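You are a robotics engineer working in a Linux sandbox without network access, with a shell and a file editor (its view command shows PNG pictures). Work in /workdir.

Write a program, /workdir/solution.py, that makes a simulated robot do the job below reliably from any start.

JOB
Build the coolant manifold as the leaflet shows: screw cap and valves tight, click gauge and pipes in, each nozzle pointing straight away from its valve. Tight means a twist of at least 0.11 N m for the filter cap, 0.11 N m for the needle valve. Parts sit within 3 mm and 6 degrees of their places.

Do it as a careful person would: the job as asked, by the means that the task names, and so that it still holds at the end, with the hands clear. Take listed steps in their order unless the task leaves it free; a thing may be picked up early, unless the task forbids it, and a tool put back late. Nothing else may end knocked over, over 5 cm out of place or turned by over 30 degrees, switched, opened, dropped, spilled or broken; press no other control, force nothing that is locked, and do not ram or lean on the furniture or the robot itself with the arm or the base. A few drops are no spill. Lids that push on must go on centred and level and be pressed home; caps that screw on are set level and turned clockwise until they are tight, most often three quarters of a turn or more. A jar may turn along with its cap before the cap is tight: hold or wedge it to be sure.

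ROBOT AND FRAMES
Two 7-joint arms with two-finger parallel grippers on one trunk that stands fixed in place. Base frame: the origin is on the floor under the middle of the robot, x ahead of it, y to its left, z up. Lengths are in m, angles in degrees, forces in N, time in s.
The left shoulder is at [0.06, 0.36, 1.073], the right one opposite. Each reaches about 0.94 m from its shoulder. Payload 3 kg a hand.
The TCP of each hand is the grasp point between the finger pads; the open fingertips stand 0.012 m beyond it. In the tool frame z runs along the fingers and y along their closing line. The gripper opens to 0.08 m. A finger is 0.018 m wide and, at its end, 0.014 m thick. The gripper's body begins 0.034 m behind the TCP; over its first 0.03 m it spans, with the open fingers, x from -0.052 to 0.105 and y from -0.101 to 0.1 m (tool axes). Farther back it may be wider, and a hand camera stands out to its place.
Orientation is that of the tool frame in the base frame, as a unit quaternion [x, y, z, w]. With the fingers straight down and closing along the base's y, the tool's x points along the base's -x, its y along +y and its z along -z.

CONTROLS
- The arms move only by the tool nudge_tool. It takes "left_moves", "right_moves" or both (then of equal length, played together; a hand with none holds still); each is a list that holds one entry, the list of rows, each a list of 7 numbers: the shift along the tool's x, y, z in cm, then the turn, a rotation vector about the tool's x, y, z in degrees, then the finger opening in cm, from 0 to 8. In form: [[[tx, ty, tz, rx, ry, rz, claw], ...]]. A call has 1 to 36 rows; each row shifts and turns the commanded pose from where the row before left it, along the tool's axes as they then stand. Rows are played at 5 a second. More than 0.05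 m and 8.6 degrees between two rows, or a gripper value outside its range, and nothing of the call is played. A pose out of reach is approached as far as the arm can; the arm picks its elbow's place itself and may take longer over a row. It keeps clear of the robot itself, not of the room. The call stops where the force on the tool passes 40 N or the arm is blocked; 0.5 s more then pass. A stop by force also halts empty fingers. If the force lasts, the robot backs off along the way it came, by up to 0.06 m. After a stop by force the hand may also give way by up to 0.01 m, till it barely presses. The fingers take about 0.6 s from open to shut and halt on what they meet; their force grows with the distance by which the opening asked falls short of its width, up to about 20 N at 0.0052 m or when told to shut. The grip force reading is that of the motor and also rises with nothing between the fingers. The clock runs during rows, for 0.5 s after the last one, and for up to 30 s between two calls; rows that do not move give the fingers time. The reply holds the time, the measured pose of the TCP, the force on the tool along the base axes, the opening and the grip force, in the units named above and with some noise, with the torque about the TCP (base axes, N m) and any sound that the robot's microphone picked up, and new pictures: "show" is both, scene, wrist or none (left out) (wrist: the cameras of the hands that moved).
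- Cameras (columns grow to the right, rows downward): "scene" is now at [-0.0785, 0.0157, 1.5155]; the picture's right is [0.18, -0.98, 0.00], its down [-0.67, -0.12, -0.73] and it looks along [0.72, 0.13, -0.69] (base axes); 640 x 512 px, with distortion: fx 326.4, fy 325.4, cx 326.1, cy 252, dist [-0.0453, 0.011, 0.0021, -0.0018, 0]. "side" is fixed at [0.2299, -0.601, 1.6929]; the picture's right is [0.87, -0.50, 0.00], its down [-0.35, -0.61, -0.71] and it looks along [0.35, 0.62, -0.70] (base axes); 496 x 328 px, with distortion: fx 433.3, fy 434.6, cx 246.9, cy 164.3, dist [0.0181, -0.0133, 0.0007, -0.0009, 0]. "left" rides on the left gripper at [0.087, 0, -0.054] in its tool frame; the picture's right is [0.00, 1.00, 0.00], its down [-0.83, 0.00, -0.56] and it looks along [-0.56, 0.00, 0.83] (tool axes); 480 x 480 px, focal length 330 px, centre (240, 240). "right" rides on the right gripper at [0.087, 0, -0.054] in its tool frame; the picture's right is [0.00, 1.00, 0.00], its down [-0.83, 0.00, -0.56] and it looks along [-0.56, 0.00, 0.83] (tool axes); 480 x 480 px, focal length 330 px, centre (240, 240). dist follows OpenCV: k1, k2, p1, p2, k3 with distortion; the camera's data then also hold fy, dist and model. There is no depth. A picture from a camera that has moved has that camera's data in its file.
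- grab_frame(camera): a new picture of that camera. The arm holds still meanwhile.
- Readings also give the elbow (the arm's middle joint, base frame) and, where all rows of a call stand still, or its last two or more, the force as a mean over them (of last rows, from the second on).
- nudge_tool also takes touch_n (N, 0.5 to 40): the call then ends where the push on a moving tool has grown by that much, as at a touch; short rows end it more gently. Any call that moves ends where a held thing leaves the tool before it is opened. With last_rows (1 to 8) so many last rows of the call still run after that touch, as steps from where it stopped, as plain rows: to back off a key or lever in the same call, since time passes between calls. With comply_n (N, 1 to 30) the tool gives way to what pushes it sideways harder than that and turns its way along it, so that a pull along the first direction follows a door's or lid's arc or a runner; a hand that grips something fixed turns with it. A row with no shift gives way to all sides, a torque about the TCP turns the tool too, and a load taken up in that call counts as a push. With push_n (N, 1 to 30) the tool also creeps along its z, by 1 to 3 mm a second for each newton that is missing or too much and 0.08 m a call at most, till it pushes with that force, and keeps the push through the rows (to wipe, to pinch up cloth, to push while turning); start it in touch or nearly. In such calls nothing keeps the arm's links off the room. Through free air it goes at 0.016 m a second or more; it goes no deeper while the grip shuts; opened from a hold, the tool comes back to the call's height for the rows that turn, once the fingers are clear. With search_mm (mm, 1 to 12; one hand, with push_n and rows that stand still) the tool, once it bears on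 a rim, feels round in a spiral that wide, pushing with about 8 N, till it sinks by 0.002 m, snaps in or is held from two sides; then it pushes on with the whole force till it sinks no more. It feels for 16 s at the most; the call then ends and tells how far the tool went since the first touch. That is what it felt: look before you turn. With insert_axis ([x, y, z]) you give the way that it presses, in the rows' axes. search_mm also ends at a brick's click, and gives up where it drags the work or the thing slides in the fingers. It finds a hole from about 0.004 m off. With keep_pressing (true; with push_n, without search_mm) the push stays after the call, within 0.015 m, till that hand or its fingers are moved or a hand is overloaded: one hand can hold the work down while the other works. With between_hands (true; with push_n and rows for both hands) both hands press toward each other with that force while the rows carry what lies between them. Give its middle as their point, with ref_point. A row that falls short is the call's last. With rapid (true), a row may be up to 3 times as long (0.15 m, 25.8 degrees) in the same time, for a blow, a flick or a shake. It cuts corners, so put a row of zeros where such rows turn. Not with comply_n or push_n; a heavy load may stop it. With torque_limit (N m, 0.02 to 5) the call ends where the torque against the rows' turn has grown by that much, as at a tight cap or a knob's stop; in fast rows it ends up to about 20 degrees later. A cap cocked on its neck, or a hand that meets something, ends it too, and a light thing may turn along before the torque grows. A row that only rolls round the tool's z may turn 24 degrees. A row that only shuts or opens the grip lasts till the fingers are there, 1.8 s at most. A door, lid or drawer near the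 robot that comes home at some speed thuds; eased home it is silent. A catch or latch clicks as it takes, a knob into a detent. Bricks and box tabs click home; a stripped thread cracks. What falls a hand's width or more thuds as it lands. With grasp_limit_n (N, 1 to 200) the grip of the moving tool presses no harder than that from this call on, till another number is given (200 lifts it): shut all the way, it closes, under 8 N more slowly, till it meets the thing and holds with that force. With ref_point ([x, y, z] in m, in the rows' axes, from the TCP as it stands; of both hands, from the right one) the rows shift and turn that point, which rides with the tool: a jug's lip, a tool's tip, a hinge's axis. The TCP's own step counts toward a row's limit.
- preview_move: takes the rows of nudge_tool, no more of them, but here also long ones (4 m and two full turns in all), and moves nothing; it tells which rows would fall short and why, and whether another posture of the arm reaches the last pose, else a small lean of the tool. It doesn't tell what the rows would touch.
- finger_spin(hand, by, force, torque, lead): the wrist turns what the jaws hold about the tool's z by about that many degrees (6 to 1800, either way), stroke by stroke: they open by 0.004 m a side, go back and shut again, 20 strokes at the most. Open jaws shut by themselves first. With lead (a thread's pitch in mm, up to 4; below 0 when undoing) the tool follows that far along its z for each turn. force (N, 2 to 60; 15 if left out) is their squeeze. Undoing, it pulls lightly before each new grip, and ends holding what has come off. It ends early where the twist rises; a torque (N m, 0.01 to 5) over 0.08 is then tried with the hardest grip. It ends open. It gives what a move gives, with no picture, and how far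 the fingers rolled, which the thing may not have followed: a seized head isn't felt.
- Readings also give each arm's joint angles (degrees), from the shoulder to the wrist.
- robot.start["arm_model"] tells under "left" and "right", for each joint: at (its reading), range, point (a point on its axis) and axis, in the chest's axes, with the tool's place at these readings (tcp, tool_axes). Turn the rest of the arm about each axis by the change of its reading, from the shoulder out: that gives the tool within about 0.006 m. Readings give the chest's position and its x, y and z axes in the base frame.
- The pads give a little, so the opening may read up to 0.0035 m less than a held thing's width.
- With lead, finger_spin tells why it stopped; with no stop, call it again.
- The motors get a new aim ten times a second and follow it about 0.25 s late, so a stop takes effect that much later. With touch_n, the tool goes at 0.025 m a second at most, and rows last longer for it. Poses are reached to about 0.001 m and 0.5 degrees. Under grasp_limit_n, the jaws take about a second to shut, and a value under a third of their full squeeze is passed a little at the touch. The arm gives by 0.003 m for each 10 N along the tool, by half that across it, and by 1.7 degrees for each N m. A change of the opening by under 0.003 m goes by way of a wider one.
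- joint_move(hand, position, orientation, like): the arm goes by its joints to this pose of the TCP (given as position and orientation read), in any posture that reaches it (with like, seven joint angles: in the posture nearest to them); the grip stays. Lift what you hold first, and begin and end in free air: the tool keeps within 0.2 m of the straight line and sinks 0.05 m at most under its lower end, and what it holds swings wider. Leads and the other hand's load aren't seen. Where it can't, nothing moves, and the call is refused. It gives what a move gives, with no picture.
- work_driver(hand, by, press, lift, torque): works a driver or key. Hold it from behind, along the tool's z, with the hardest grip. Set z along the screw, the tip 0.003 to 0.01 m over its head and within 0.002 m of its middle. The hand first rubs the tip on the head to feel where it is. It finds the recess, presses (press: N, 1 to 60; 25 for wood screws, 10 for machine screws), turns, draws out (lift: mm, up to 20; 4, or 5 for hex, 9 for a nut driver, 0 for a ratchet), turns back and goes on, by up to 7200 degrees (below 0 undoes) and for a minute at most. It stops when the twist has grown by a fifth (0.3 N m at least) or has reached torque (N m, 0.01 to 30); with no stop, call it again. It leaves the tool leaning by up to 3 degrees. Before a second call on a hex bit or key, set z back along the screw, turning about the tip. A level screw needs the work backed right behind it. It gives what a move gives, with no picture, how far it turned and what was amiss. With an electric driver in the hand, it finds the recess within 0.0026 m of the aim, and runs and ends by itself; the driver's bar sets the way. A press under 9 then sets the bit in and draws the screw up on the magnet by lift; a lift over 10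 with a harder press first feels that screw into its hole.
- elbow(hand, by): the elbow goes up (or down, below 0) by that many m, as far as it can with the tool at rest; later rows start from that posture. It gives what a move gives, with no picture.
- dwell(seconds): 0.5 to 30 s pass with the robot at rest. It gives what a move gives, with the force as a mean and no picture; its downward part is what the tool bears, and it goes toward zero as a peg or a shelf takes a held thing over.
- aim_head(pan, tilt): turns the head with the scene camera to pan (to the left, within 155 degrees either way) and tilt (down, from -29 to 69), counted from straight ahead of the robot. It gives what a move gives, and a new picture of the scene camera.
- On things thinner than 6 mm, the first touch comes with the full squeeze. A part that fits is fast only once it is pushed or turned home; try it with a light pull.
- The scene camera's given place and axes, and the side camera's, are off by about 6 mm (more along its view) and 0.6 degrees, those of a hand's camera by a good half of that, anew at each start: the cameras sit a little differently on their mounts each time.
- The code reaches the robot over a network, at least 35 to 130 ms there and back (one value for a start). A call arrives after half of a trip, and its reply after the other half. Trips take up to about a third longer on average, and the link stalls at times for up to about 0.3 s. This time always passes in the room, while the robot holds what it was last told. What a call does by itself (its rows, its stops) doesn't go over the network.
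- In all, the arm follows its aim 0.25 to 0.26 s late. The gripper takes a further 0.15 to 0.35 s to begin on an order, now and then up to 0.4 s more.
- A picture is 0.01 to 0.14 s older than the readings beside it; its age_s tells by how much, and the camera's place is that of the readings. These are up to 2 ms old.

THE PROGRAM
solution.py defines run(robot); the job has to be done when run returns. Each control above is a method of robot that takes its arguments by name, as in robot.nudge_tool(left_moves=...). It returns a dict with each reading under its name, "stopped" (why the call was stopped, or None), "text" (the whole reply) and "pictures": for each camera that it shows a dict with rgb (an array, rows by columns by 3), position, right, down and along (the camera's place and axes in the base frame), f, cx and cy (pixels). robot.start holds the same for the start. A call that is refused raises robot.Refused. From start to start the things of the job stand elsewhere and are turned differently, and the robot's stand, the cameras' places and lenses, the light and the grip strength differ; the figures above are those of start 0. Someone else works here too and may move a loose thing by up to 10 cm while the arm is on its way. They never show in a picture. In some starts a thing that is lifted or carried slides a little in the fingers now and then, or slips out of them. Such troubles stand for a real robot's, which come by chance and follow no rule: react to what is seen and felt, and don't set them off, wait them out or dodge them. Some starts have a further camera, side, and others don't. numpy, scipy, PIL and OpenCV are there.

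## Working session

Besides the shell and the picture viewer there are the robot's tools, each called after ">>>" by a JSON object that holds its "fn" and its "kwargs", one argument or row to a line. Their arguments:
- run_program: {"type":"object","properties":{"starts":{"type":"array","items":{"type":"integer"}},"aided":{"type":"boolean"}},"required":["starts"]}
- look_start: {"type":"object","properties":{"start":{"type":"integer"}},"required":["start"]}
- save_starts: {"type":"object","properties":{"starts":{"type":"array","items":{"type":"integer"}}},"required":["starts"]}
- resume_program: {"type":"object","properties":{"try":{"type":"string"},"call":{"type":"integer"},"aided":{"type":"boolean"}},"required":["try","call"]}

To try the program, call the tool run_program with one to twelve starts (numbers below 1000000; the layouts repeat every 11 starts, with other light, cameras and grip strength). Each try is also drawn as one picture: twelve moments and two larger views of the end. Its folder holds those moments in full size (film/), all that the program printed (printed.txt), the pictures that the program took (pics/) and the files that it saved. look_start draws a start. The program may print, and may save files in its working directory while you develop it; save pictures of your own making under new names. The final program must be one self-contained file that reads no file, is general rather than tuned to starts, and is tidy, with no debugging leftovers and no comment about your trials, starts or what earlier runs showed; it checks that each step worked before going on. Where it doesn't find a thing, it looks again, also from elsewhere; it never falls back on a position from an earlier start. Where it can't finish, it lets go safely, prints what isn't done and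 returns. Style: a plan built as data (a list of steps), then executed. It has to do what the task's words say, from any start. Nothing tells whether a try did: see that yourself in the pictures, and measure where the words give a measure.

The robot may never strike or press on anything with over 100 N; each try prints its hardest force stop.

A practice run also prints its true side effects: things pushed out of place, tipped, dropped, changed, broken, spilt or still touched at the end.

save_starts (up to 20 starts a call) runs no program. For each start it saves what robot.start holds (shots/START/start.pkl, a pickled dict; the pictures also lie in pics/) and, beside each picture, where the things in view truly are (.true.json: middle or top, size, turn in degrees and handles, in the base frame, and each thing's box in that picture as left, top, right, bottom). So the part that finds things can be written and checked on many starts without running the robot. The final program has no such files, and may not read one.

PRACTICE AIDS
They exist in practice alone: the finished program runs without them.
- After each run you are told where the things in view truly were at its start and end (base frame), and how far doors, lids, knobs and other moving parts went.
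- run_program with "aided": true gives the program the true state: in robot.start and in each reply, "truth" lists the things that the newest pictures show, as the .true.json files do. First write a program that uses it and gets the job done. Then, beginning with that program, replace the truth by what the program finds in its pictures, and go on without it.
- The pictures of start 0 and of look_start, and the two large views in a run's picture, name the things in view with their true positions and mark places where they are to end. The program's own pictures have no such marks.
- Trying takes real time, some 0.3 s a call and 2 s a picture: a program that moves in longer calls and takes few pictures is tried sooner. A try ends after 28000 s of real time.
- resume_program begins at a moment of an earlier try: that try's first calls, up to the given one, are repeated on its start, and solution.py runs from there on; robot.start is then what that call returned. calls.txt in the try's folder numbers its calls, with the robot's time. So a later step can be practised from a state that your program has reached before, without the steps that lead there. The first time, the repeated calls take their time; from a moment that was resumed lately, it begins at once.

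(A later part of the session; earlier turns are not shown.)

```bash
cd /workdir && sed -n 1,230p src/30_bench.py
```

```text
# ---------------------------------------------------------------- what is where, and where a hand can go

HAND = np.array([[(-12, -101, -42), (12, 101, -34)], [(-21, -102, -64), (21, 102, -42)],
                 [(-34, -104, -115), (34, 104, -64)], [(-55, -55, -260), (55, 55, -115)],
                 [(-53, -18, -86), (-20, 18, -44)], [(68, -24, -92), (110, 24, -47)]]) * MM
MOVE_COST, RISE_COST = 3.0, 50.0
BLOCK_LIFT = 10 * MM
MOST_LEAN = 86.0
PLUMB = np.array([[0, 0, 0], [0, 0, 1.0]])

# frame: the thing's frame on the tool once the pads have shut.
# sure: the grasp tells how the part is turned about its axis, so that the part can be made fast from it.
Grasp = namedtuple("Grasp", "cost arm tool frame width opening sure")
# frame: the held thing's frame on the tool. shape, quality: what the camera saw of it when it was taken.
Held = namedtuple("Held", "arm thing frame width sure shape quality", defaults=(None,) * 4)


def box_gap(frames, box, points):
    """For each frame, the least distance between points and a box that rides in it."""
    if not len(points):
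        return np.full(len(frames), np.inf)
    into, points = np.float32(inverse(frames)), np.float32(points)
    middle, half = np.float32(box.mean(-2)).reshape(-1, 3), np.float32(np.ptp(box, axis=-2) / 2).reshape(-1, 3)
    gaps = []
    for chunk in np.array_split(into, 1 + len(into) * len(points) // 100000):
        local = chunk[:, :3, :3] @ points.T + chunk[:, :3, 3:]
        gaps.append(np.min([(np.maximum(abs(local - m[:, None]) - h[:, None], 0) ** 2).sum(1).min(1, initial=9)
                            for m, h in zip(middle, half)], 0))
    return np.sqrt(np.concatenate(gaps))


def lowest(frames, box):
    """For each frame, the height of the lowest corner of its boxes above the table."""
    up = frames[:, 2, :3]
    middle, half = box.mean(-2).reshape(-1, 3), np.ptp(box, axis=-2).reshape(-1, 3) / 2
    return (up @ middle.T - abs(up) @ half.T).min(1) + frames[:, 2, 3] - TABLE_Z


def hand_boxes(opening):
    finger = np.array([[(-9.5, 0, -12), (9.5, 15, 12.3)], [(-11, 2, -34), (11, 27, -12)]]) * MM + LEFT * opening / 2
    return np.vstack([HAND, finger, finger * [1, -1, 1]])


def hand_gap(tools, opening, points, arm=None):
    """For each tool pose, the room between points and the hand, with the wrist if the arm is given."""
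    if len(tools) and len(points):
        middle = tools[:, :3, 3].mean(0)
        points = points[np.linalg.norm(points - middle, axis=1) < 0.33 + np.linalg.norm(tools[:, :3, 3] - middle, axis=1).max()]
    gap = box_gap(tools, hand_boxes(opening), points)
    if arm:
        back, z = tools[:, :3, 3] - 0.207 * tools[:, :3, 2], tools[:, :3, 2]
        inward = arm.model.shoulder + 0.15 * UP - back
        wrist = back + 0.088 * unit(inward - z * np.sum(inward * z, 1, keepdims=True))
        gap = np.minimum(gap, np.minimum(box_gap(pose(wrist), np.zeros((2, 3)), points), wrist[:, 2] - TABLE_Z) - 0.06)
    return gap


def clearance(arm, tools, opening, points, held=None, level=0.0):
    """Likewise with what the hand holds, and with the table up to a level."""
    gap = np.minimum(hand_gap(tools, opening, points, arm), lowest(tools, hand_boxes(opening)) - level)
    if held:
        frames, box = tools @ held.frame, held.thing.kind.box
        gap = np.minimum(gap, np.minimum(box_gap(frames, box, points), lowest(frames, box) - level))
    return gap


def lean_of(tools):
    return angle_between(tools[..., :3, 2], -UP)


def pad_axes(tool):
    """Level along the pads, across them, and up."""
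    return np.column_stack([unit(np.cross(tool[:3, 1], UP)), tool[:3, 1], UP])


def between_pads(frame, kind, sure):
    """A part's frame on the tool once the pads have centred it and squared it up.

    A round part whose turn isn't known is given the turn in which it would lie with the hand above it.
    """
    across = abs(frame[1, 2]) < 0.5
    z = unit(frame[:3, 2] * [1, not across, 1])
    x = frame[:3, 0] * [1, not (kind.bent and sure), 1] if kind.bent or sure else np.cross([0.01, 0, -1], z)
    x = unit(x - z * (x @ z))
    axes = np.column_stack([x, np.cross(z, x), z])
    touch = UP * inverse(frame)[2, 3]
    return pose(carry(frame, touch) * [1, not across, 1] - axes @ touch, axes)


class Thing:
    """A thing on the table. step is the step whose hole it sits in, sunk how much of its foot is hidden."""

    def __init__(self, kind, frame=None, sunk=0.0):
        self.kind, self.frame, self.sunk, self.step, self.fast = kind, frame, sunk, None, False

    @property
    def upright(self):
        return angle_between(self.frame[:3, 2], UP) < 12

    @property
    def middle(self):
        return carry(self.frame, self.kind.box.mean(0))


class Bench:
    """What the robot knows of the table, and the plans that follow from it. Nothing here moves."""

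    def __init__(self, arms, table, leaflet):
        self.arms, self.table = arms, table
        self.leaflet = np.vstack([leaflet + height * UP for height in np.arange(0.01, 0.32, 0.025)])
        self.block = Thing(BLOCK)
        self.holders = []
        self.unknown = TALL.box[1, 2] + 0.01
        self.parts = [Thing(step.part) for step in PLAN]

    def mounted(self):
        return [part for part in self.parts if part.step]

    def set_block(self, frame):
        for part in self.mounted():
            part.frame = frame @ inverse(self.block.frame) @ part.frame
        self.block.frame = frame

    def block_shape(self, without=None):
        """The block as it looks by now."""
        parts = [part for part in self.mounted() if part is not without]
        shape = sum((marks for hole, marks in HOLES.items() if all(p.step.hole != hole for p in self.mounted())), BLOCK.shape)
        for part in parts:
            shape += part.kind.shape.above(part.sunk).placed(inverse(self.block.frame) @ part.frame)
        return shape

    def obstacles(self, *without):
        things = [thing for thing in [self.block] + self.holders + self.parts
                  if thing.frame is not None and thing not in without]
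        return np.vstack([self.leaflet] + [carry(thing.frame, thing.kind.points) for thing in things])

    def table_margin(self, points):
        return np.min(np.array(TABLE_SIZE) / 2 - abs(carry(inverse(self.table), points.reshape(-1, 3))[:, :2]), 1).reshape(points.shape[:-1])

    def block_margin(self, frames):
        return self.table_margin(carry(frames, np.column_stack(combinations((-115, 115), (-32, 32), [0])) * MM)).min(1)

    def floor(self, place, reach):
        """The height above the table of the highest flat top within reach of a place."""
        return max([plate.kind.size[2] for plate in [self.block] + self.holders
                    if np.all(abs(carry(inverse(plate.frame), place)[:2]) < plate.kind.size[:2] / 2 + reach)], default=0.0)

    def is_free(self, place, without):
        """Whether a place is over the table, not behind the leaflet's foot, and not taken by a known thing."""
        if len(self.leaflet) and cv2.pointPolygonTest(cv2.convexHull(np.float32(self.leaflet[:, :2])), tuple(place[:2]), False) > 0:
            return False
        taken = np.vstack([self.obstacles(self.block, *self.holders, *without), carry(self.block.frame, BLOCK.fittings)])
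        return (self.table_margin(place) > -0.01 and place[2] > TABLE_Z + self.floor(place, -2 * MM)
                and np.linalg.norm(taken - place, axis=1).min() > 8 * MM)

    def route(self, arm, start, goal, opening, points, held=None, highest=0.3):
        """The lowest clear way between two poses, or None. With the block it rather goes round things than over."""
        def room(tools):
            return clearance(arm, tools, opening, points, held)

        def clear(tools):
            off = tools[:, None] - ends
            away = np.linalg.norm(off[..., :2, 3], axis=-1) + 0.05 * np.linalg.norm(off[..., :3, 0], axis=-1)
            return np.all(room(tools) >= np.minimum((at_ends + 0.1 * away).min(1), 8 * MM if with_block else 20 * MM))

        ends, with_block = np.stack([start, goal]), held and held.thing is self.block
        at_ends = 0.8 * room(ends)
        way = arm.between(start, goal, 0.02)
        half = way[len(way) // 2]
        detours = [[], [pose(half[:3, 3], hand_axes(split_axes(half)[1]))]]
        if with_block:
            aside = toward(heading(goal[:3, 3] - start[:3, 3]) + 90)
            detours += [[pose(half[:3, 3] + far * aside, frame[:3, :3])]
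                        for far in (0, 0.05, -0.05, 0.11, -0.11) for frame in (start, goal, half)]
        for rise in (0, 0.02, 0.04, 0.06, 0.09, 0.12, 0.16, 0.22, 0.3):
            level = min(start[2, 3], goal[2, 3]) + rise
            for detour in detours if rise <= highest else ():
                way = [raised(point, level) for point in (start, *detour, goal)]
                if any(self.table_margin(point[:3, 3]) < 0.06 for point in detour) and held:
                    continue
                tools = np.concatenate([arm.between(a, b, 0.015) for a, b in zip(way, way[1:])])
                if clear(tools[::4]) and clear(tools) and np.isfinite(arm.model.strain([*tools[1::2], *way[1:]], 2.0)).all():
                    return way[int(level <= start[2, 3]):] + [goal] * int(level > goal[2, 3])
        return None

    def rate(self, arm, tools, opening, points, rise, gap_needed=2.5 * MM):
        """The cost of poses that the hand comes down to from above; infinite where it can't."""
        cost = np.where(lowest(tools, hand_boxes(opening)) > 1 * MM, arm.model.strain(tools) + arm.doubt(tools), np.inf)
        for height in (0, rise / 3, rise * 2 / 3, rise):
            live = np.flatnonzero(np.isfinite(cost))
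            gap = hand_gap(shifted(tools[live], height * UP), opening, points, arm)
            cost[live] += np.where(gap > gap_needed, (0.6 if height else 2.0) * ramp(gap, 10 * MM, 0) ** 2, np.inf)
        live = np.flatnonzero(np.isfinite(cost))
        cost[live] += 0.3 * arm.model.strain(shifted(tools[live], rise * UP))
        return cost

    def viewpoints(self, arm, target, distance, count, held, off_plumb=32.0, facing=None, unlike=None):
        """Poses from which the hand's camera sees a target, as different as is comfortable."""
        bearing = float(arm.model.bearing(target))
        yaw, lean, span = combinations(bearing + np.arange(-180, 180, 15), (-25, -12, 0, 12, 25, 40), (1, 1.3, 1.7))
        camera = pose(axes=hand_axes(yaw, lean, bearing)) @ CAMERA_MOUNT
        aim = unit(camera[:, :3, 2] - 0.08 * camera[:, :3, 1])
        tools = pose(target - aim * distance * span[:, None] - camera[:, :3, 3], hand_axes(yaw, lean, bearing))
        cost = arm.model.strain(tools) + ((angle_between(aim, -UP) - off_plumb) / 20) ** 2 + (lean / 40) ** 2 + 4 * (span - 1)
        cost += 0 if facing is None else (wrap(yaw - facing) / 40) ** 2
        cost += 0.2 * (wrap(yaw - split_axes(arm.tool)[1]) / 180) ** 2
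        live = np.flatnonzero(np.isfinite(cost))
        points = self.obstacles(held.thing) if held else self.obstacles()
        cost[live[clearance(arm, tools[live], OPEN, points, held, self.unknown) < 0.025]] = np.inf
        chosen = []
        for _ in range(count):
            if unlike is not None:
                cost += 6 * ramp(angle_between(aim, unlike), 48, 0) ** 2
            if np.isfinite(cost.min()):
                chosen.append((cost.min(), tools[cost.argmin()]))
                unlike = aim[cost.argmin()]
                cost[cost.argmin()] = np.inf
        return chosen

    def above_floor(self, tools, opening, grip):
        """Tool poses raised until the fingers clear what a part lies on."""
        floor = self.floor(grip, 10 * MM)
        floor = floor + 1.2 * MM if 0 < floor < grip[2] - TABLE_Z else 0.0
        return shifted(tools, UP * np.maximum(0, floor + 1.3 * MM - lowest(tools, hand_boxes(opening)))[:, None])

    def grasps(self, part, without=(), spare=False):
        """The ways to take a part where it is, the best first; with spare, also the makeshift ones.

        A pipe that stands in a hole turns there as the pads shut, so it can be taken askew.
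        """
```

```bash
cd /workdir && sed -n 231,460p src/30_bench.py
```

```text
        kind, frame = part.kind, part.frame
        points, own = self.obstacles(part, *without), carry(frame, kind.points)
        all_round, any_lean = np.arange(0, 360, 15), np.arange(-50, 51, 5)
        if part.upright and kind.bent:
            spout = np.array([[0, kind.box[0, 1], kind.box[1, 2] - 12 * MM], kind.box[1] + 0.06 * UP])
            free = [twist for twist in (0, -12, 12, -24, 24, -36, 36, -50, 50)
                    if not twist or box_gap(frame @ pose(axes=turn(UP, np.linspace(0, twist, 6))), spout, points).min() > 5 * MM]
            holds = [(kind.grip, kind.width, twist, (0, 180), any_lean, abs(twist) / 40) for twist in free]
        elif part.upright:
            holds = [(kind.grip, kind.width, 0, all_round, (0, -10, 10, -20, 20, -30, 30, -40, 40, -48, 48), 0)]
        elif angle_between(frame[:3, 2], -UP) < 12:
            holds = [(kind.grip, kind.width, 0, all_round, (-45, -35, 25, 30, 40), 0)]
        else:
            main = (kind.side_grip, 0, kind.width)
            holds = [(point, width, 0, np.array([0, 180]) + 45 * axis, any_lean, min(rank, 1))
                     for rank, (point, axis, width) in enumerate([main] + kind.spare * spare)]
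        found = []
        for play, tight in ((7 * MM, 0.0), (4 * MM, 1.0), (2 * MM, 2.5)):
            for point, width, twist, yaws, leans, extra in holds:
                taken = frame @ pose(axes=turn(UP, twist))
                yaw, lean = combinations(heading(taken[:3, 0 if abs(frame[2, 2]) > 0.95 else 2]) + np.array(yaws), leans)
                axes = hand_axes(yaw, lean)
                opening = width + 2 * MM + 2 * play + 26 * MM * math.tan(math.radians(abs(twist)))
                tools = pose(carry(taken, point) - 4 * MM * axes[:, :, 2], axes)
                tools = self.above_floor(tools, opening, carry(taken, point))
                tilt = angle_between(-axes[:, :, 2], frame[:3, 2])
                base = tight + extra + (np.minimum(tilt, 90) / 40) ** 2 + (lean / 60) ** 2 + 0.5 * (tilt > 5)
                base[hand_gap(tools, opening, own) < 1.5 * MM] = np.inf
                base[abs(carry(inverse(tools), carry(taken, point))[:, [0, 2]]).max(1) > 10.5 * MM] = np.inf
                if kind.bent and part.upright:
                    base += 0.5 * (axes[:, :, 0] @ taken[:3, 0] > 0)
                elif kind.bent:
                    base[hand_gap(tools, width + 3.4 * MM, own) < 1 * MM] = np.inf
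                tools, base = tools[np.isfinite(base)], base[np.isfinite(base)]
                for arm in self.arms:
                    costs = base + self.rate(arm, tools, opening, points, 0.045, min(2.5 * MM, play / 2))
                    found += [Grasp(cost, arm, tool, between_pads(inverse(tool) @ taken, kind, part.upright), width, opening, part.upright)
                              for cost, tool in zip(costs, tools) if np.isfinite(cost)]
            if found and min(grasp.cost for grasp in found) < 2.5 + tight:
                break
        return sorted(found, key=lambda grasp: grasp.cost)

    def put_costs(self, arm, part, in_hand, width, frames):
        """The costs of bringing a held part to each of the frames."""
        tools = frames @ inverse(in_hand)
        cost = self.rate(arm, tools, width + 7 * MM, self.obstacles(part), 0.05, 1.5 * MM)
        return np.where(lean_of(tools) < MOST_LEAN, cost + 1.5 * ramp(lean_of(tools), 55, MOST_LEAN) ** 2, np.inf)

    def seat_frames(self, step, any_facing=False):
        step = stopover(step) if any_facing else step
        facings = np.arange(0, 360, 15.0) if step.facing is None or any_facing else np.array([step.facing], float)
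        return self.block.frame @ seat(step, step.home, facings)

    def transfer(self, part, grasps, frames):
        """The best grasp that also lets the part down at one of the frames: (cost, grasp), or None."""
        groups = {}
        for grasp in grasps:
            tools = frames @ inverse(grasp.frame)
            if np.any((lean_of(tools) < MOST_LEAN) & (lowest(tools, hand_boxes(grasp.width)) > 1 * MM)):
                group = groups.setdefault((grasp.arm, grasp.width), {})
                if len(group) * len(frames) < 400:
                    group.setdefault(tuple(grasp.frame[:3, 2 * (len(frames) > 1):].ravel().round(2)), grasp)
        plans = []
        for (arm, width), group in groups.items():
            own = list(group.values())
            in_hands = np.repeat([grasp.frame for grasp in own], len(frames), 0)
            cost = self.put_costs(arm, part, in_hands, width, np.tile(frames, (len(own), 1, 1)))
            plans += [(grasp.cost + best, grasp) for grasp, best in zip(own, cost.reshape(len(own), -1).min(1)) if np.isfinite(best)]
        return min(plans, key=lambda plan: plan[0], default=None)

    def table_frames(self, part, step):
        """Frames for a part just above bare places, in groups, the best first.

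        It is stood up if it can stand. Else it is laid so that a hand can take it for standing it up.
        A part that is on its head is at least tipped over.
        """
        kind, points = part.kind, self.obstacles(part)
        spots = Patch(self.table, np.array(TABLE_SIZE) / 2 - 0.08, 0.03).places.reshape(-1, 3)
        room = box_gap(pose(spots), PLUMB, points)
        tall = box_gap(pose(spots), PLUMB, points[points[:, 2] > TABLE_Z + 0.05])
        hole = carry(self.block.frame, seat(step, 0)[:3, 3])
        crowded = np.where(room > 0.06, 2 * ramp(room, 0.11, 0.05) + 2 * ramp(tall, 0.2, 0.1), np.inf)
        for rest in [rest for rest, _ in kind.rests if rest[2, 2] > -0.5] + [kind.tilted(105)] * (not kind.bent):
            arms, lying = self.arms, abs(rest[2, 2]) < 0.99
            if lying:
                grip, axes = carry(rest, kind.side_grip), hand_axes(heading(-rest[:3, 2]), 20 if kind.bent else 30)
                onward = self.above_floor(pose(grip, axes)[None], kind.width, grip)[0]
                arms = [arm for arm in arms if not kind.bent or np.isfinite(
                    self.put_costs(arm, part, inverse(onward) @ rest, kind.width, self.seat_frames(step, True)).min())]
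            cost = np.min([reach_cost(arm, spots) + reach_cost(arm, hole) for arm in arms] + [crowded + 9], 0)
            cost += crowded + 4 * np.linalg.norm(spots - part.middle, axis=1)
            for _ in range(6 * bool(arms)):
                if np.isfinite(cost.min()):
                    spot = spots[cost.argmin()]
                    cost[np.linalg.norm(spots - spot, axis=1) < 0.07] = np.inf
                    places = pose(spot * [1, 1, 0] + 2 * MM * UP, turn(UP, np.arange(0, 360, 15.0)))
                    places = places @ pose(-carry(rest, kind.box.mean(0)) * [1, 1, 0])
                    if lying:
                        places = places[np.min([self.rate(arm, places @ onward, kind.width + 0.016, points, 0.045) for arm in arms], 0) < 1.2]
                    if len(places):
                        yield places @ rest

    def block_costs(self, frames, steps):
        """For frames of the block: the cost of each of the steps to come, infinite where it can't be done."""
        loose = [part for part in self.parts if not part.step and part.frame is not None]
        points = self.obstacles(self.block, *self.mounted())
        tall = points[points[:, 2] > TABLE_Z + 0.07]
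        costs, takers = [], {}
        for index, step in enumerate(steps):
            holes = carry(frames, seat(step, 0)[:3, 3])
            part = [part for part in loose if part.kind is step.part][sum(s.part is step.part for s in steps[:index]):][:1]
            gone = [other for other in loose if other.kind in [s.part for s in steps[:index]] and other.kind.bent]
            gone += [self.block, *self.mounted()]
            grasps = (self.grasps(part[0], gone) or self.grasps(part[0], gone, True)) if part else []
            if step.part.bent and grasps:
                cost = np.full(len(frames), np.inf)
                live = np.flatnonzero(np.isfinite(np.sum(costs, 0))) if costs else np.arange(len(frames))
                others = np.vstack([carry(seat(s, s.home), s.part.points) for s in PLAN[:PLAN.index(step)]] + [BLOCK.points])
                grasps = list({(grasp.arm, *grasp.frame.ravel().round(2)): grasp for grasp in grasps[::-1]}.values())
                grasps.sort(key=lambda grasp: grasp.cost)
                seats = [seat(step, step.home)] if grasps[0].sure else seat(stopover(step), step.rest, np.arange(0, 360, 45.0))
                tools = np.array([frame @ inverse(grasp.frame) for grasp in grasps for frame in seats])
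                fits = (hand_gap(tools, step.part.width + 7 * MM, others) > 3 * MM) & (lean_of(tools) < 72)
                for which in np.flatnonzero(fits & (lowest(shifted(tools, TABLE_Z * UP), HAND) > 0))[:6 + len(seats) // 2]:
                    there, grasp = frames[live] @ tools[which], grasps[which // len(seats)]
                    arm = grasp.arm
                    own = arm.model.strain(there)
                    fine = np.isfinite(own)
                    own[fine] += arm.model.strain(shifted(there[fine], 0.05 * UP))
                    own[fine] += np.where(hand_gap(there[fine], 0.02, tall[::3], arm) > 0.025, 0, np.inf)
                    cost[live] = np.minimum(cost[live], 0.6 * own + grasp.cost - grasps[0].cost)
            else:
                cost = np.min([reach_cost(arm, holes) + min([5.0 if grasps else 0.0] + [g.cost - grasps[0].cost for g in grasps if g.arm is arm])
                               for arm in self.arms], 0)
                room = box_gap(pose(holes), PLUMB, tall[::3])
                cost += np.where(room > 0.115, ramp(room, 0.15, 0.115), np.inf)
            costs.append(cost)
        return np.array(costs).T

    def block_goals(self, steps):
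        """Free places for the block, the best first: (frame, the number of steps that it serves, cost).

        Its own place is among them, and comes cheaper by the trouble of a move.
        """
        spots = Patch(self.table @ pose(-0.15 * AHEAD), (0.15, 0.55), 0.025).places.reshape(-1, 3)
        spots = spots[np.isfinite(np.min([reach_cost(arm, spots) for arm in self.arms], 0))]
        index, yaw = combinations(np.arange(len(spots)), heading(self.table[:3, 0]) + np.arange(0, 360, 15))
        frames = pose(spots[index.astype(int)], turn(UP, yaw))
        edge = self.block_margin(frames)
        frames, edge = frames[edge > 0.012], edge[edge > 0.012]
        points = self.obstacles(self.block, *self.mounted()) * [1, 1, 0] + TABLE_Z * UP
        room = box_gap(frames, BLOCK.box, np.unique((points * 2).round(2) / 2, axis=0))
        trouble = (MOVE_COST + 7 * ramp(room, 0.05, 0.01) ** 2 + 4 * ramp(edge, 0.06, 0.005) ** 2
                   + 4 * np.linalg.norm(frames[:, :3, 3] - self.block.frame[:3, 3], axis=1)
                   + angle_between(frames[:, :3, 0], self.block.frame[:3, 0]) / 180)
        frames = np.concatenate([self.block.frame[None], frames[room > 0.016]])
        left = np.arange(len(steps))[::-1]
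        total = np.cumsum(self.block_costs(frames, steps), 1) + (left > 0) * (MOVE_COST + 2 + 0.6 * left)
        total += np.append(0, trouble[room > 0.016])[:, None]
        order = [i for i in np.argsort(total.min(1)) if np.isfinite(total[i].min())]
        return [(frames[i] if i else self.block.frame, total[i].argmin() + 1, total[i].min()) for i in order]

    def block_grasps(self, frame, spots, tilts=(0,), costs=None):
        """Grasps across the block at a frame: the tool poses on the block, and each arm's costs added to those given."""
        x, z, yaw, lean, tilt = combinations(spots, (19, 27), (0, 180), (0, -12, 12, -22, 22, -32, 32, -42, 42), tilts)
        tools = pose(np.c_[x, 0 * x, z] * MM, turn(AHEAD, tilt) @ hand_axes(yaw, lean))
        points = np.vstack([self.obstacles(self.block, *self.mounted())]
                           + [carry(frame @ inverse(self.block.frame) @ p.frame, p.kind.points) for p in self.mounted()]
                           + [carry(frame, BLOCK.points)])
        base = (lean / 40) ** 2 + (tilt / 8) ** 2 + (z - 19) / 20 + abs(x - BLOCK_BALANCE) / (40 if len(tilts) > 1 else 6)
        costs = base + (np.zeros((len(self.arms), 1)) if costs is None else costs)
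        for arm, cost in zip(self.arms, costs):
            live = np.isfinite(cost)
            cost[live] += self.rate(arm, frame @ tools[live], OPEN, points, 0.06)
        return tools, costs

    def plan_carry(self, goals):
        """How to lift the block to one of the goals: (grasp, the tool's pose there, steps served), or None."""
        spots = BLOCK_BALANCE + np.array([0, 7, 12] if self.mounted() else [0])
        tools, here = self.block_grasps(self.block.frame, spots)
        points = self.obstacles(self.block, *self.mounted())
        best, plan, routed = np.inf, None, [self.block.frame]
        for frame, served, cost in goals[:250]:
            if len(routed) > 40 or cost + np.min(here) >= best - 0.3:
                break
            if any(np.abs(frame - other)[:3].dot([0.1, 0.1, 0, 1]).max() < 0.04 for other in routed):
                continue
            costs = cost + self.block_grasps(frame, spots, costs=here)[1]
            routed += [frame] * int(costs.min() < best)
            for arm, own in zip(self.arms, costs):
                if own.min() < best:
                    tool = tools[own.argmin()]
                    start, goal = (shifted(place @ tool, BLOCK_LIFT * UP) for place in (self.block.frame, frame))
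                    held = Held(arm, self.block, inverse(tool))
                    way = self.route(arm, start, goal, BLOCK.size[1], points, held, min(0.3, (best - own.min()) / RISE_COST))
                    if way:
                        best = own.min() + RISE_COST * (max(point[2, 3] for point in way) - goal[2, 3])
                        plan = Grasp(best, arm, self.block.frame @ tool, held.frame, BLOCK.size[1], OPEN, True), frame @ tool, served
        return plan

    def plan_pull(self):
        """How to draw a block that is too far for lifting nearer: (grasp, the tool's pose then), or None."""
        tools, costs = self.block_grasps(self.block.frame, np.arange(-100, 101, 20), (0, -8, 8, -14, 14))
        points = self.obstacles(self.block, *self.mounted())
        best = (0.01, None)
        for arm, cost in zip(self.arms, costs):
            for index, aside in itertools.product(np.argsort(cost)[:min(8, np.isfinite(cost).sum())], (0, -25, 25, -50, 50)):
                tool = self.block.frame @ tools[index]
                shifts = toward(arm.model.bearing(self.block.frame[:3, 3]) + 180 + aside) * np.arange(0, 0.091, 0.01)[:, None]
                frames, hands = shifted(self.block.frame, shifts), shifted(tool, shifts)
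                room = box_gap(frames, BLOCK.box, points)
                clear = (room > min(0.015, room[0] - 1 * MM)) & (hand_gap(hands, 0.07, points, arm) > 4 * MM)
                clear &= np.isfinite(arm.model.strain(hands)) & (self.block_margin(frames) > 0.04)
                last = max(0, np.cumprod(clear).sum() - 1)
                gain = np.linalg.norm(shifts[last]) * math.cos(math.radians(aside)) / (1 + cost[index] / 10)
                if gain > best[0]:
                    best = (gain, (Grasp(cost[index], arm, tool, inverse(tools[index]), BLOCK.size[1], OPEN, False), hands[last]))
        return best[1]


def reach_cost(arm, places):
    """The cost of working at places with the fingers straight down."""
    distance = np.linalg.norm((places - arm.model.shoulder)[..., :2], axis=-1)
    return np.where((distance > 0.36) & (distance < 0.765), 1.5 * ramp(distance, 0.68, 0.765) ** 2 + ramp(distance, 0.5, 0.36), np.inf)
```

```bash
cd /workdir && cat src/40_scout.py
```

```text
# ---------------------------------------------------------------- moving about and looking

GOOD_FIT = 0.42


class Scout:
    """Takes the hands about the table, and keeps the bench's picture of it true."""

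    def __init__(self, robot):
        self.robot = robot
        self.arms = [Arm(robot, side) for side in ("left", "right")]
        self.pan = float(robot.start["head pan, tilt"][0])
        self.tilts = itertools.cycle((40, 44, 36))
        self.bench = None
        self.busy = None
        self.held = None
        self.sightings = {arm: [] for arm in self.arms}

    def park(self, arm):
        side = 1 if arm.side == "left" else -1
        bearing = self.pan + 55 * side
        if arm is self.busy:
            self.travel(arm, arm.aloft(arm.tool, 0.62))
        arm.swing_to(pose((arm.model.shoulder + 0.60 * toward(bearing)) * [1, 1, 0] + 1.12 * UP, hand_axes(bearing - 45 * side)))
        self.busy = None

    def go(self, arm, goal):
        """Takes a hand, and what it holds, to a pose, with the elbow up. The other hand makes room."""
        if self.busy is not arm:
            if self.busy:
                self.park(self.busy)
            self.busy = arm
            arm.swing_to(arm.aloft(goal, 0.62))
        for last in (False, True):
            if arm.twist(goal) > 90:
                log("twisted", arm.joints.round())
                self.travel(arm, arm.aloft(goal, 0.52))
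                arm.swing_to(arm.aloft(goal, 0.62))
            try:
                self.travel(arm, goal)
                if arm.twist(goal) <= 90:
                    break
            except Setback as trouble:
                if last or "out of reach" not in str(trouble):
                    raise
                arm.raise_elbow()
        if arm.twist(goal) > 20:
            log("elbow", arm.joints.round(), arm.reply["t"])
            arm.raise_elbow()

    def travel(self, arm, goal, without=()):
        """Goes by a clear way; where none shows, by one high above everything."""
        points = self.bench.obstacles(*without, self.held and self.held.thing)
        way = self.bench.route(arm, arm.tool, goal, max(arm.width, arm.opening), points, self.held)
        log("go", arm.side, goal, way and [int(w[2, 3] * 1000) for w in way])
        arm.move(*(way or [raised(arm.tool, 0.96), arm.aloft(goal, 0.55), raised(goal, 0.96), goal]), step=0.02 if self.held else 0.035)
        log("   go joints", *arm.joints.round().astype(int), "|", *arm.model.solve(arm.tool[None])[0][0].round().astype(int))

    def look_at(self, target, distance, count=1, arm=None, **wishes):
        """Pictures of a place from different sides, by the given hand or the one that has it easiest."""
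        arms = [self.held.arm] if self.held else [arm] if arm else [a for a in self.arms if self.sightings[a]] or self.arms
        options = [(self.bench.viewpoints(arm, target, distance, count, self.held, **wishes), arm) for arm in arms]
        poses, arm = min(options, key=lambda o: sum(cost - 50 for cost, _ in o[0]) + 0.7 * (o[1] is not self.busy))
        views = []
        for _, tool in sorted(poses, key=lambda p: arm.model.roll(split_axes(p[1])[1], target)):
            if not self.held:
                arm.opening = OPEN
            try:
                self.go(arm, tool)
            except Setback as trouble:
                if "out of reach" not in str(trouble):
                    raise
            views.append(arm.look())
            if self.held:
                self.see_held(views[-1])
        return views

    def see_held(self, view):
        """Measures whether the held part has slid between the pads, and notes what it hides."""
        held, tool = self.held, view.tool
        start, pivot = tool @ held.frame, inverse(held.frame)[:3, 3]
        axes = pad_axes(tool)
        fits = [fit_shape(held.shape, shifted(start, -slide * MM * UP), [view], [0.1, 0.1, 2, 0, 0, 0], (2, 1, 0.7), axes, pivot)
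                for slide in range(-3, 16, 3)]
        frame, quality = max(fits, key=lambda fit: fit[1] - 6 * np.linalg.norm((fit[0] - start)[:3, 3]))
        if quality < 0.7 * held.quality:
            tips = [tool @ pose(axes=turn(LEFT, tip)) @ inverse(tool) @ frame for tip in np.arange(-30, 31, 10.0)]
            fits = [fit_shape(held.shape, tip, [view], [4, 0.3, 4, 0, 6, 0], (6, 4, 2, 1, 0.7), axes, pivot) for tip in tips]
            frame, quality = max([(frame, quality + 0.1)] + fits, key=lambda fit: fit[1])
        log("held", quality, held.quality, ((frame - start)[:3, 3] @ axes / MM).round(1), angle_between(frame[:3, 2], start[:3, 2]))
        dump("held", held.arm, held.thing, held.frame, view)
        if quality > GOOD_FIT and np.linalg.norm((frame - start)[:3, 3]) > 1.2 * MM:
            self.held = held._replace(frame=inverse(tool) @ frame)
        if held.thing.kind is GAUGE and held.sure:
            self.held = held._replace(frame=inverse(tool) @ read_dial(tool @ self.held.frame, [view]))
        view.load = held.thing.kind.shape.placed(tool @ self.held.frame)

    def see_foot(self, view):
        """How far the hand has to shift because the held pipe's foot hangs off its place."""
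        start, axes = view.tool @ self.held.frame, pad_axes(view.tool)
        view.load = Shape()
        fits = [fit_shape(PIPE_FOOT, shifted(start, along * MM * axes[:, 0]), [view], [2, 2, 0, 0, 0, 0], (2, 1, 0.7), axes)
                for along in range(-6, 7, 2)]
        frame, quality = max(fits, key=lambda fit: fit[1] - 15 * np.linalg.norm((fit[0] - start)[:3, 3]))
        log("foot", quality, ((frame - start)[:3, 3] @ axes / MM).round(1))
        return (start - frame)[:3, 3] * [1, 1, 0] * (quality > 0.3)

    def sweep(self, aside=0.0, distance=0.40):
        """Pictures of all the front of the table."""
        facing = heading(self.bench.table[:3, 0]) + aside
        return [view for y in np.linspace(0.48, -0.48, 6) for view in self.look_at(
            carry(self.bench.table, [-0.13, y, 0.03]), distance, off_plumb=22.0, facing=facing)]

    @property
    def front(self):
        return Patch(self.bench.table @ pose(-0.11 * AHEAD), (0.24, 0.6))

    def calibrate(self, arm, distance):
        """Works out from the block's holes how the hand's camera really sits."""
        bench = self.bench
        views = self.look_at(bench.block.middle, distance, 3, arm)
        seen = [sighting for sighting in (sight_block(bench.block_shape(), bench.block.frame, view) for view in views) if sighting]
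        log("calibrate", arm.side, len(views), len(seen))
        if len(seen) > 1:
            mount, miss = fit_mount(self.sightings[arm] + [(bench.block.frame, seen)])
            if miss > 0.8:
                raise Setback("the pictures of the block don't agree")
            arm.mount = mount
            self.sightings[arm].append((bench.block.frame, seen))
        if len(views) > 1 and not (self.sightings[arm] and self.see_block(views)):
            raise Setback("the block is not where it was")

    def survey(self):
        """Finds the table and everything on it."""
        for arm in sorted(self.arms, key=lambda arm: arm is not self.busy):
            self.park(arm)
        scene = View(self.robot.aim_head(pan=self.pan, tilt=next(self.tilts))["pictures"]["scene"])
        scene.load = self.arms[0].shape() + self.arms[1].shape()
        bench = self.bench = Bench(self.arms, *find_table(scene))
        views = self.sweep()
        if not self.spot_block(views, self.front):
            self.find_block()
        for arm in self.arms[::-1]:
            for _ in range(3):
                try:
                    self.calibrate(arm, 0.25)
                    break
                except Setback:
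                    self.find_block()
        bench.arms = [arm for arm in self.arms if self.sightings[arm]]
        for aside in (50, -50, None):
            self.spot_holders(views, self.front)
            self.spot_parts([part for part in bench.parts if part.frame is None], views, self.front)
            if aside is None or (len(bench.holders) == 2 and all(part.frame is not None for part in bench.parts)):
                break
            views = self.sweep(aside, 0.34)
        bench.unknown = 0.045
        return True

    def see_block(self, views, least=GOOD_FIT, without=None):
        """Measures the block near where it was; tells whether it is there."""
        bench = self.bench
        shape = bench.block_shape(without)
        frame, quality = fit_shape(shape, bench.block.frame, views, [2, 2, 0, 0, 0, 0.7], (2, 1, 1))
        if quality < 0.8:
            wide = fit_shape(shape, bench.block.frame, views, [10, 10, 0, 0, 0, 3], (8, 5, 3, 2, 1, 1))
            frame, quality = wide if wide[1] > quality + 0.03 else (frame, quality)
        if quality > least:
            frame = fit_shape(shape, frame, views, [1, 1, 0, 0, 0, 0.4], (1.5, 1, 0.7), flat=True)[0]
            log("block", quality, frame, bench.block.frame)
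            bench.set_block(frame)
        else: log("noblock", quality)
        return quality > least

    def spot_block(self, views, patch):
        bench = self.bench
        known = bench.block.frame is not None
        found = find_plates(BLOCK, bench.block_shape() if known else sum(HOLES.values(), BLOCK.shape), views, patch)
        if found and found[0][1] > 0.5:
            bench.set_block(found[0][0])
            return True
        return False

    def find_block(self):
        """Looks for the block round where it was, then all over the table."""
        block = self.bench.block
        if block.frame is not None:
            views = self.look_at(block.middle, 0.32, 1, off_plumb=20.0)
            if self.see_block(views, 0.6) or self.spot_block(views, Patch(block.frame, (0.3, 0.3))):
                return
        for aside in (40, -40):
            if self.spot_block(self.sweep(aside), self.front):
                return
        raise Setback("the block is not to be found")

    def spot_holders(self, views, patch, with_pipes=True):
        """Finds the two holders, and the pipes that stand in theirs."""
        bench = self.bench
        for plate in (VALVE_HOLDER, PIPE_HOLDER):
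            found = [frame for frame, quality in find_plates(plate, plate.shape, views, patch)
                     if quality > 0.62 and np.linalg.norm(frame[:3, 3] - bench.block.frame[:3, 3]) > 0.06]
            if found:
                bench.holders = [holder for holder in bench.holders if holder.kind is not plate] + [Thing(plate, found[0])]
        pipes = [part for part in bench.parts if part.kind.bent and not part.step and (part.frame is None or part.sunk)]
        for holder in bench.holders:
            if holder.kind is PIPE_HOLDER and pipes and with_pipes:
                close = self.look_at(holder.middle + 0.05 * UP, 0.30, 2, off_plumb=45.0)
                for pipe, (frame, quality) in zip(pipes, find_pipes([pipe.kind for pipe in pipes], holder.frame, close)):
                    log(pipe.kind.name, quality, frame, pipe.frame)
                    pipe.frame, pipe.sunk = (frame, 20 * MM) if quality > GOOD_FIT else (None, 0.0)

    def spot_parts(self, wanted, views, patch, propped=False):
        """Looks for parts in pictures, and gives those that are found their frames."""
        bench, wanted, hits = self.bench, list(wanted), []
        for kind in {part.kind: None for part in wanted}:
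            hits += [(quality, frame, kind) for frame, quality in find_parts(kind, views, patch)]
            if propped:
                hits += [(quality - 0.05, frame, kind) for frame, quality in find_propped(kind, views, patch)]
        for quality, frame, kind in sorted(hits, key=lambda hit: -hit[0]):
            part = next((part for part in wanted if part.kind is kind), None)
            if part and quality > GOOD_FIT and bench.is_free(carry(frame, kind.points.mean(0)), wanted):
                log(kind.name, quality, frame, part.frame)
                part.frame = frame
                part.sunk = max(0.0, bench.floor(frame[:3, 3], 0.0) + TABLE_Z - frame[2, 3] - 1 * MM) * part.upright
                wanted.remove(part)
        return not wanted

    def see_part(self, part, views):
        """Measures a part near where it was; tells whether it is there."""
        kind = part.kind
        if len(views) < 2:
            freedom = [5, 5, 0, 0, 0, 0 if part.upright and not kind.bent else 8]
        elif part.upright and not part.sunk:
            freedom = [5, 5, 0, 0, 0, 0]
        elif part.upright:
            freedom = [5, 5, 0.5, 0.5, 0.5, 8]
        else:
            freedom = [5, 5, 1.5, 3, 3, 8]
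        frame, quality = fit_shape(kind.shape.above(part.sunk), part.frame, views, freedom, (6, 4, 2, 1, 1), pivot=kind.grip)
        log(kind.name, quality, frame, part.frame)
        if quality > GOOD_FIT:
            part.frame = read_dial(frame, views) if kind is GAUGE and part.upright else frame
        return quality > GOOD_FIT

    def find_part(self, part):
        """Looks for a part round where it was, then all over the table."""
        searches = [lambda aside=aside: (self.sweep(aside, 0.36), self.front) for aside in (0, 50, -50)]
        if part.frame is not None:
            place = part.middle * [1, 1, 0] + (TABLE_Z + 0.02) * UP
            searches.insert(0, lambda: (self.look_at(place, 0.28, 3, off_plumb=30.0), Patch(pose(place), (0.22, 0.22))))
        part.step, part.fast = None, False
        for search in searches:
            views, patch = search()
            part.frame = None
            if not self.see_block(views) and any(view.sees(self.bench.block.middle) for view in views):
                self.spot_block(views, patch)
            self.spot_holders(views, patch, part.kind.bent)
            if part.frame is not None or self.spot_parts([part], views, patch, True):
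                return
        raise Setback("the %s is not to be found" % part.kind.name)
```

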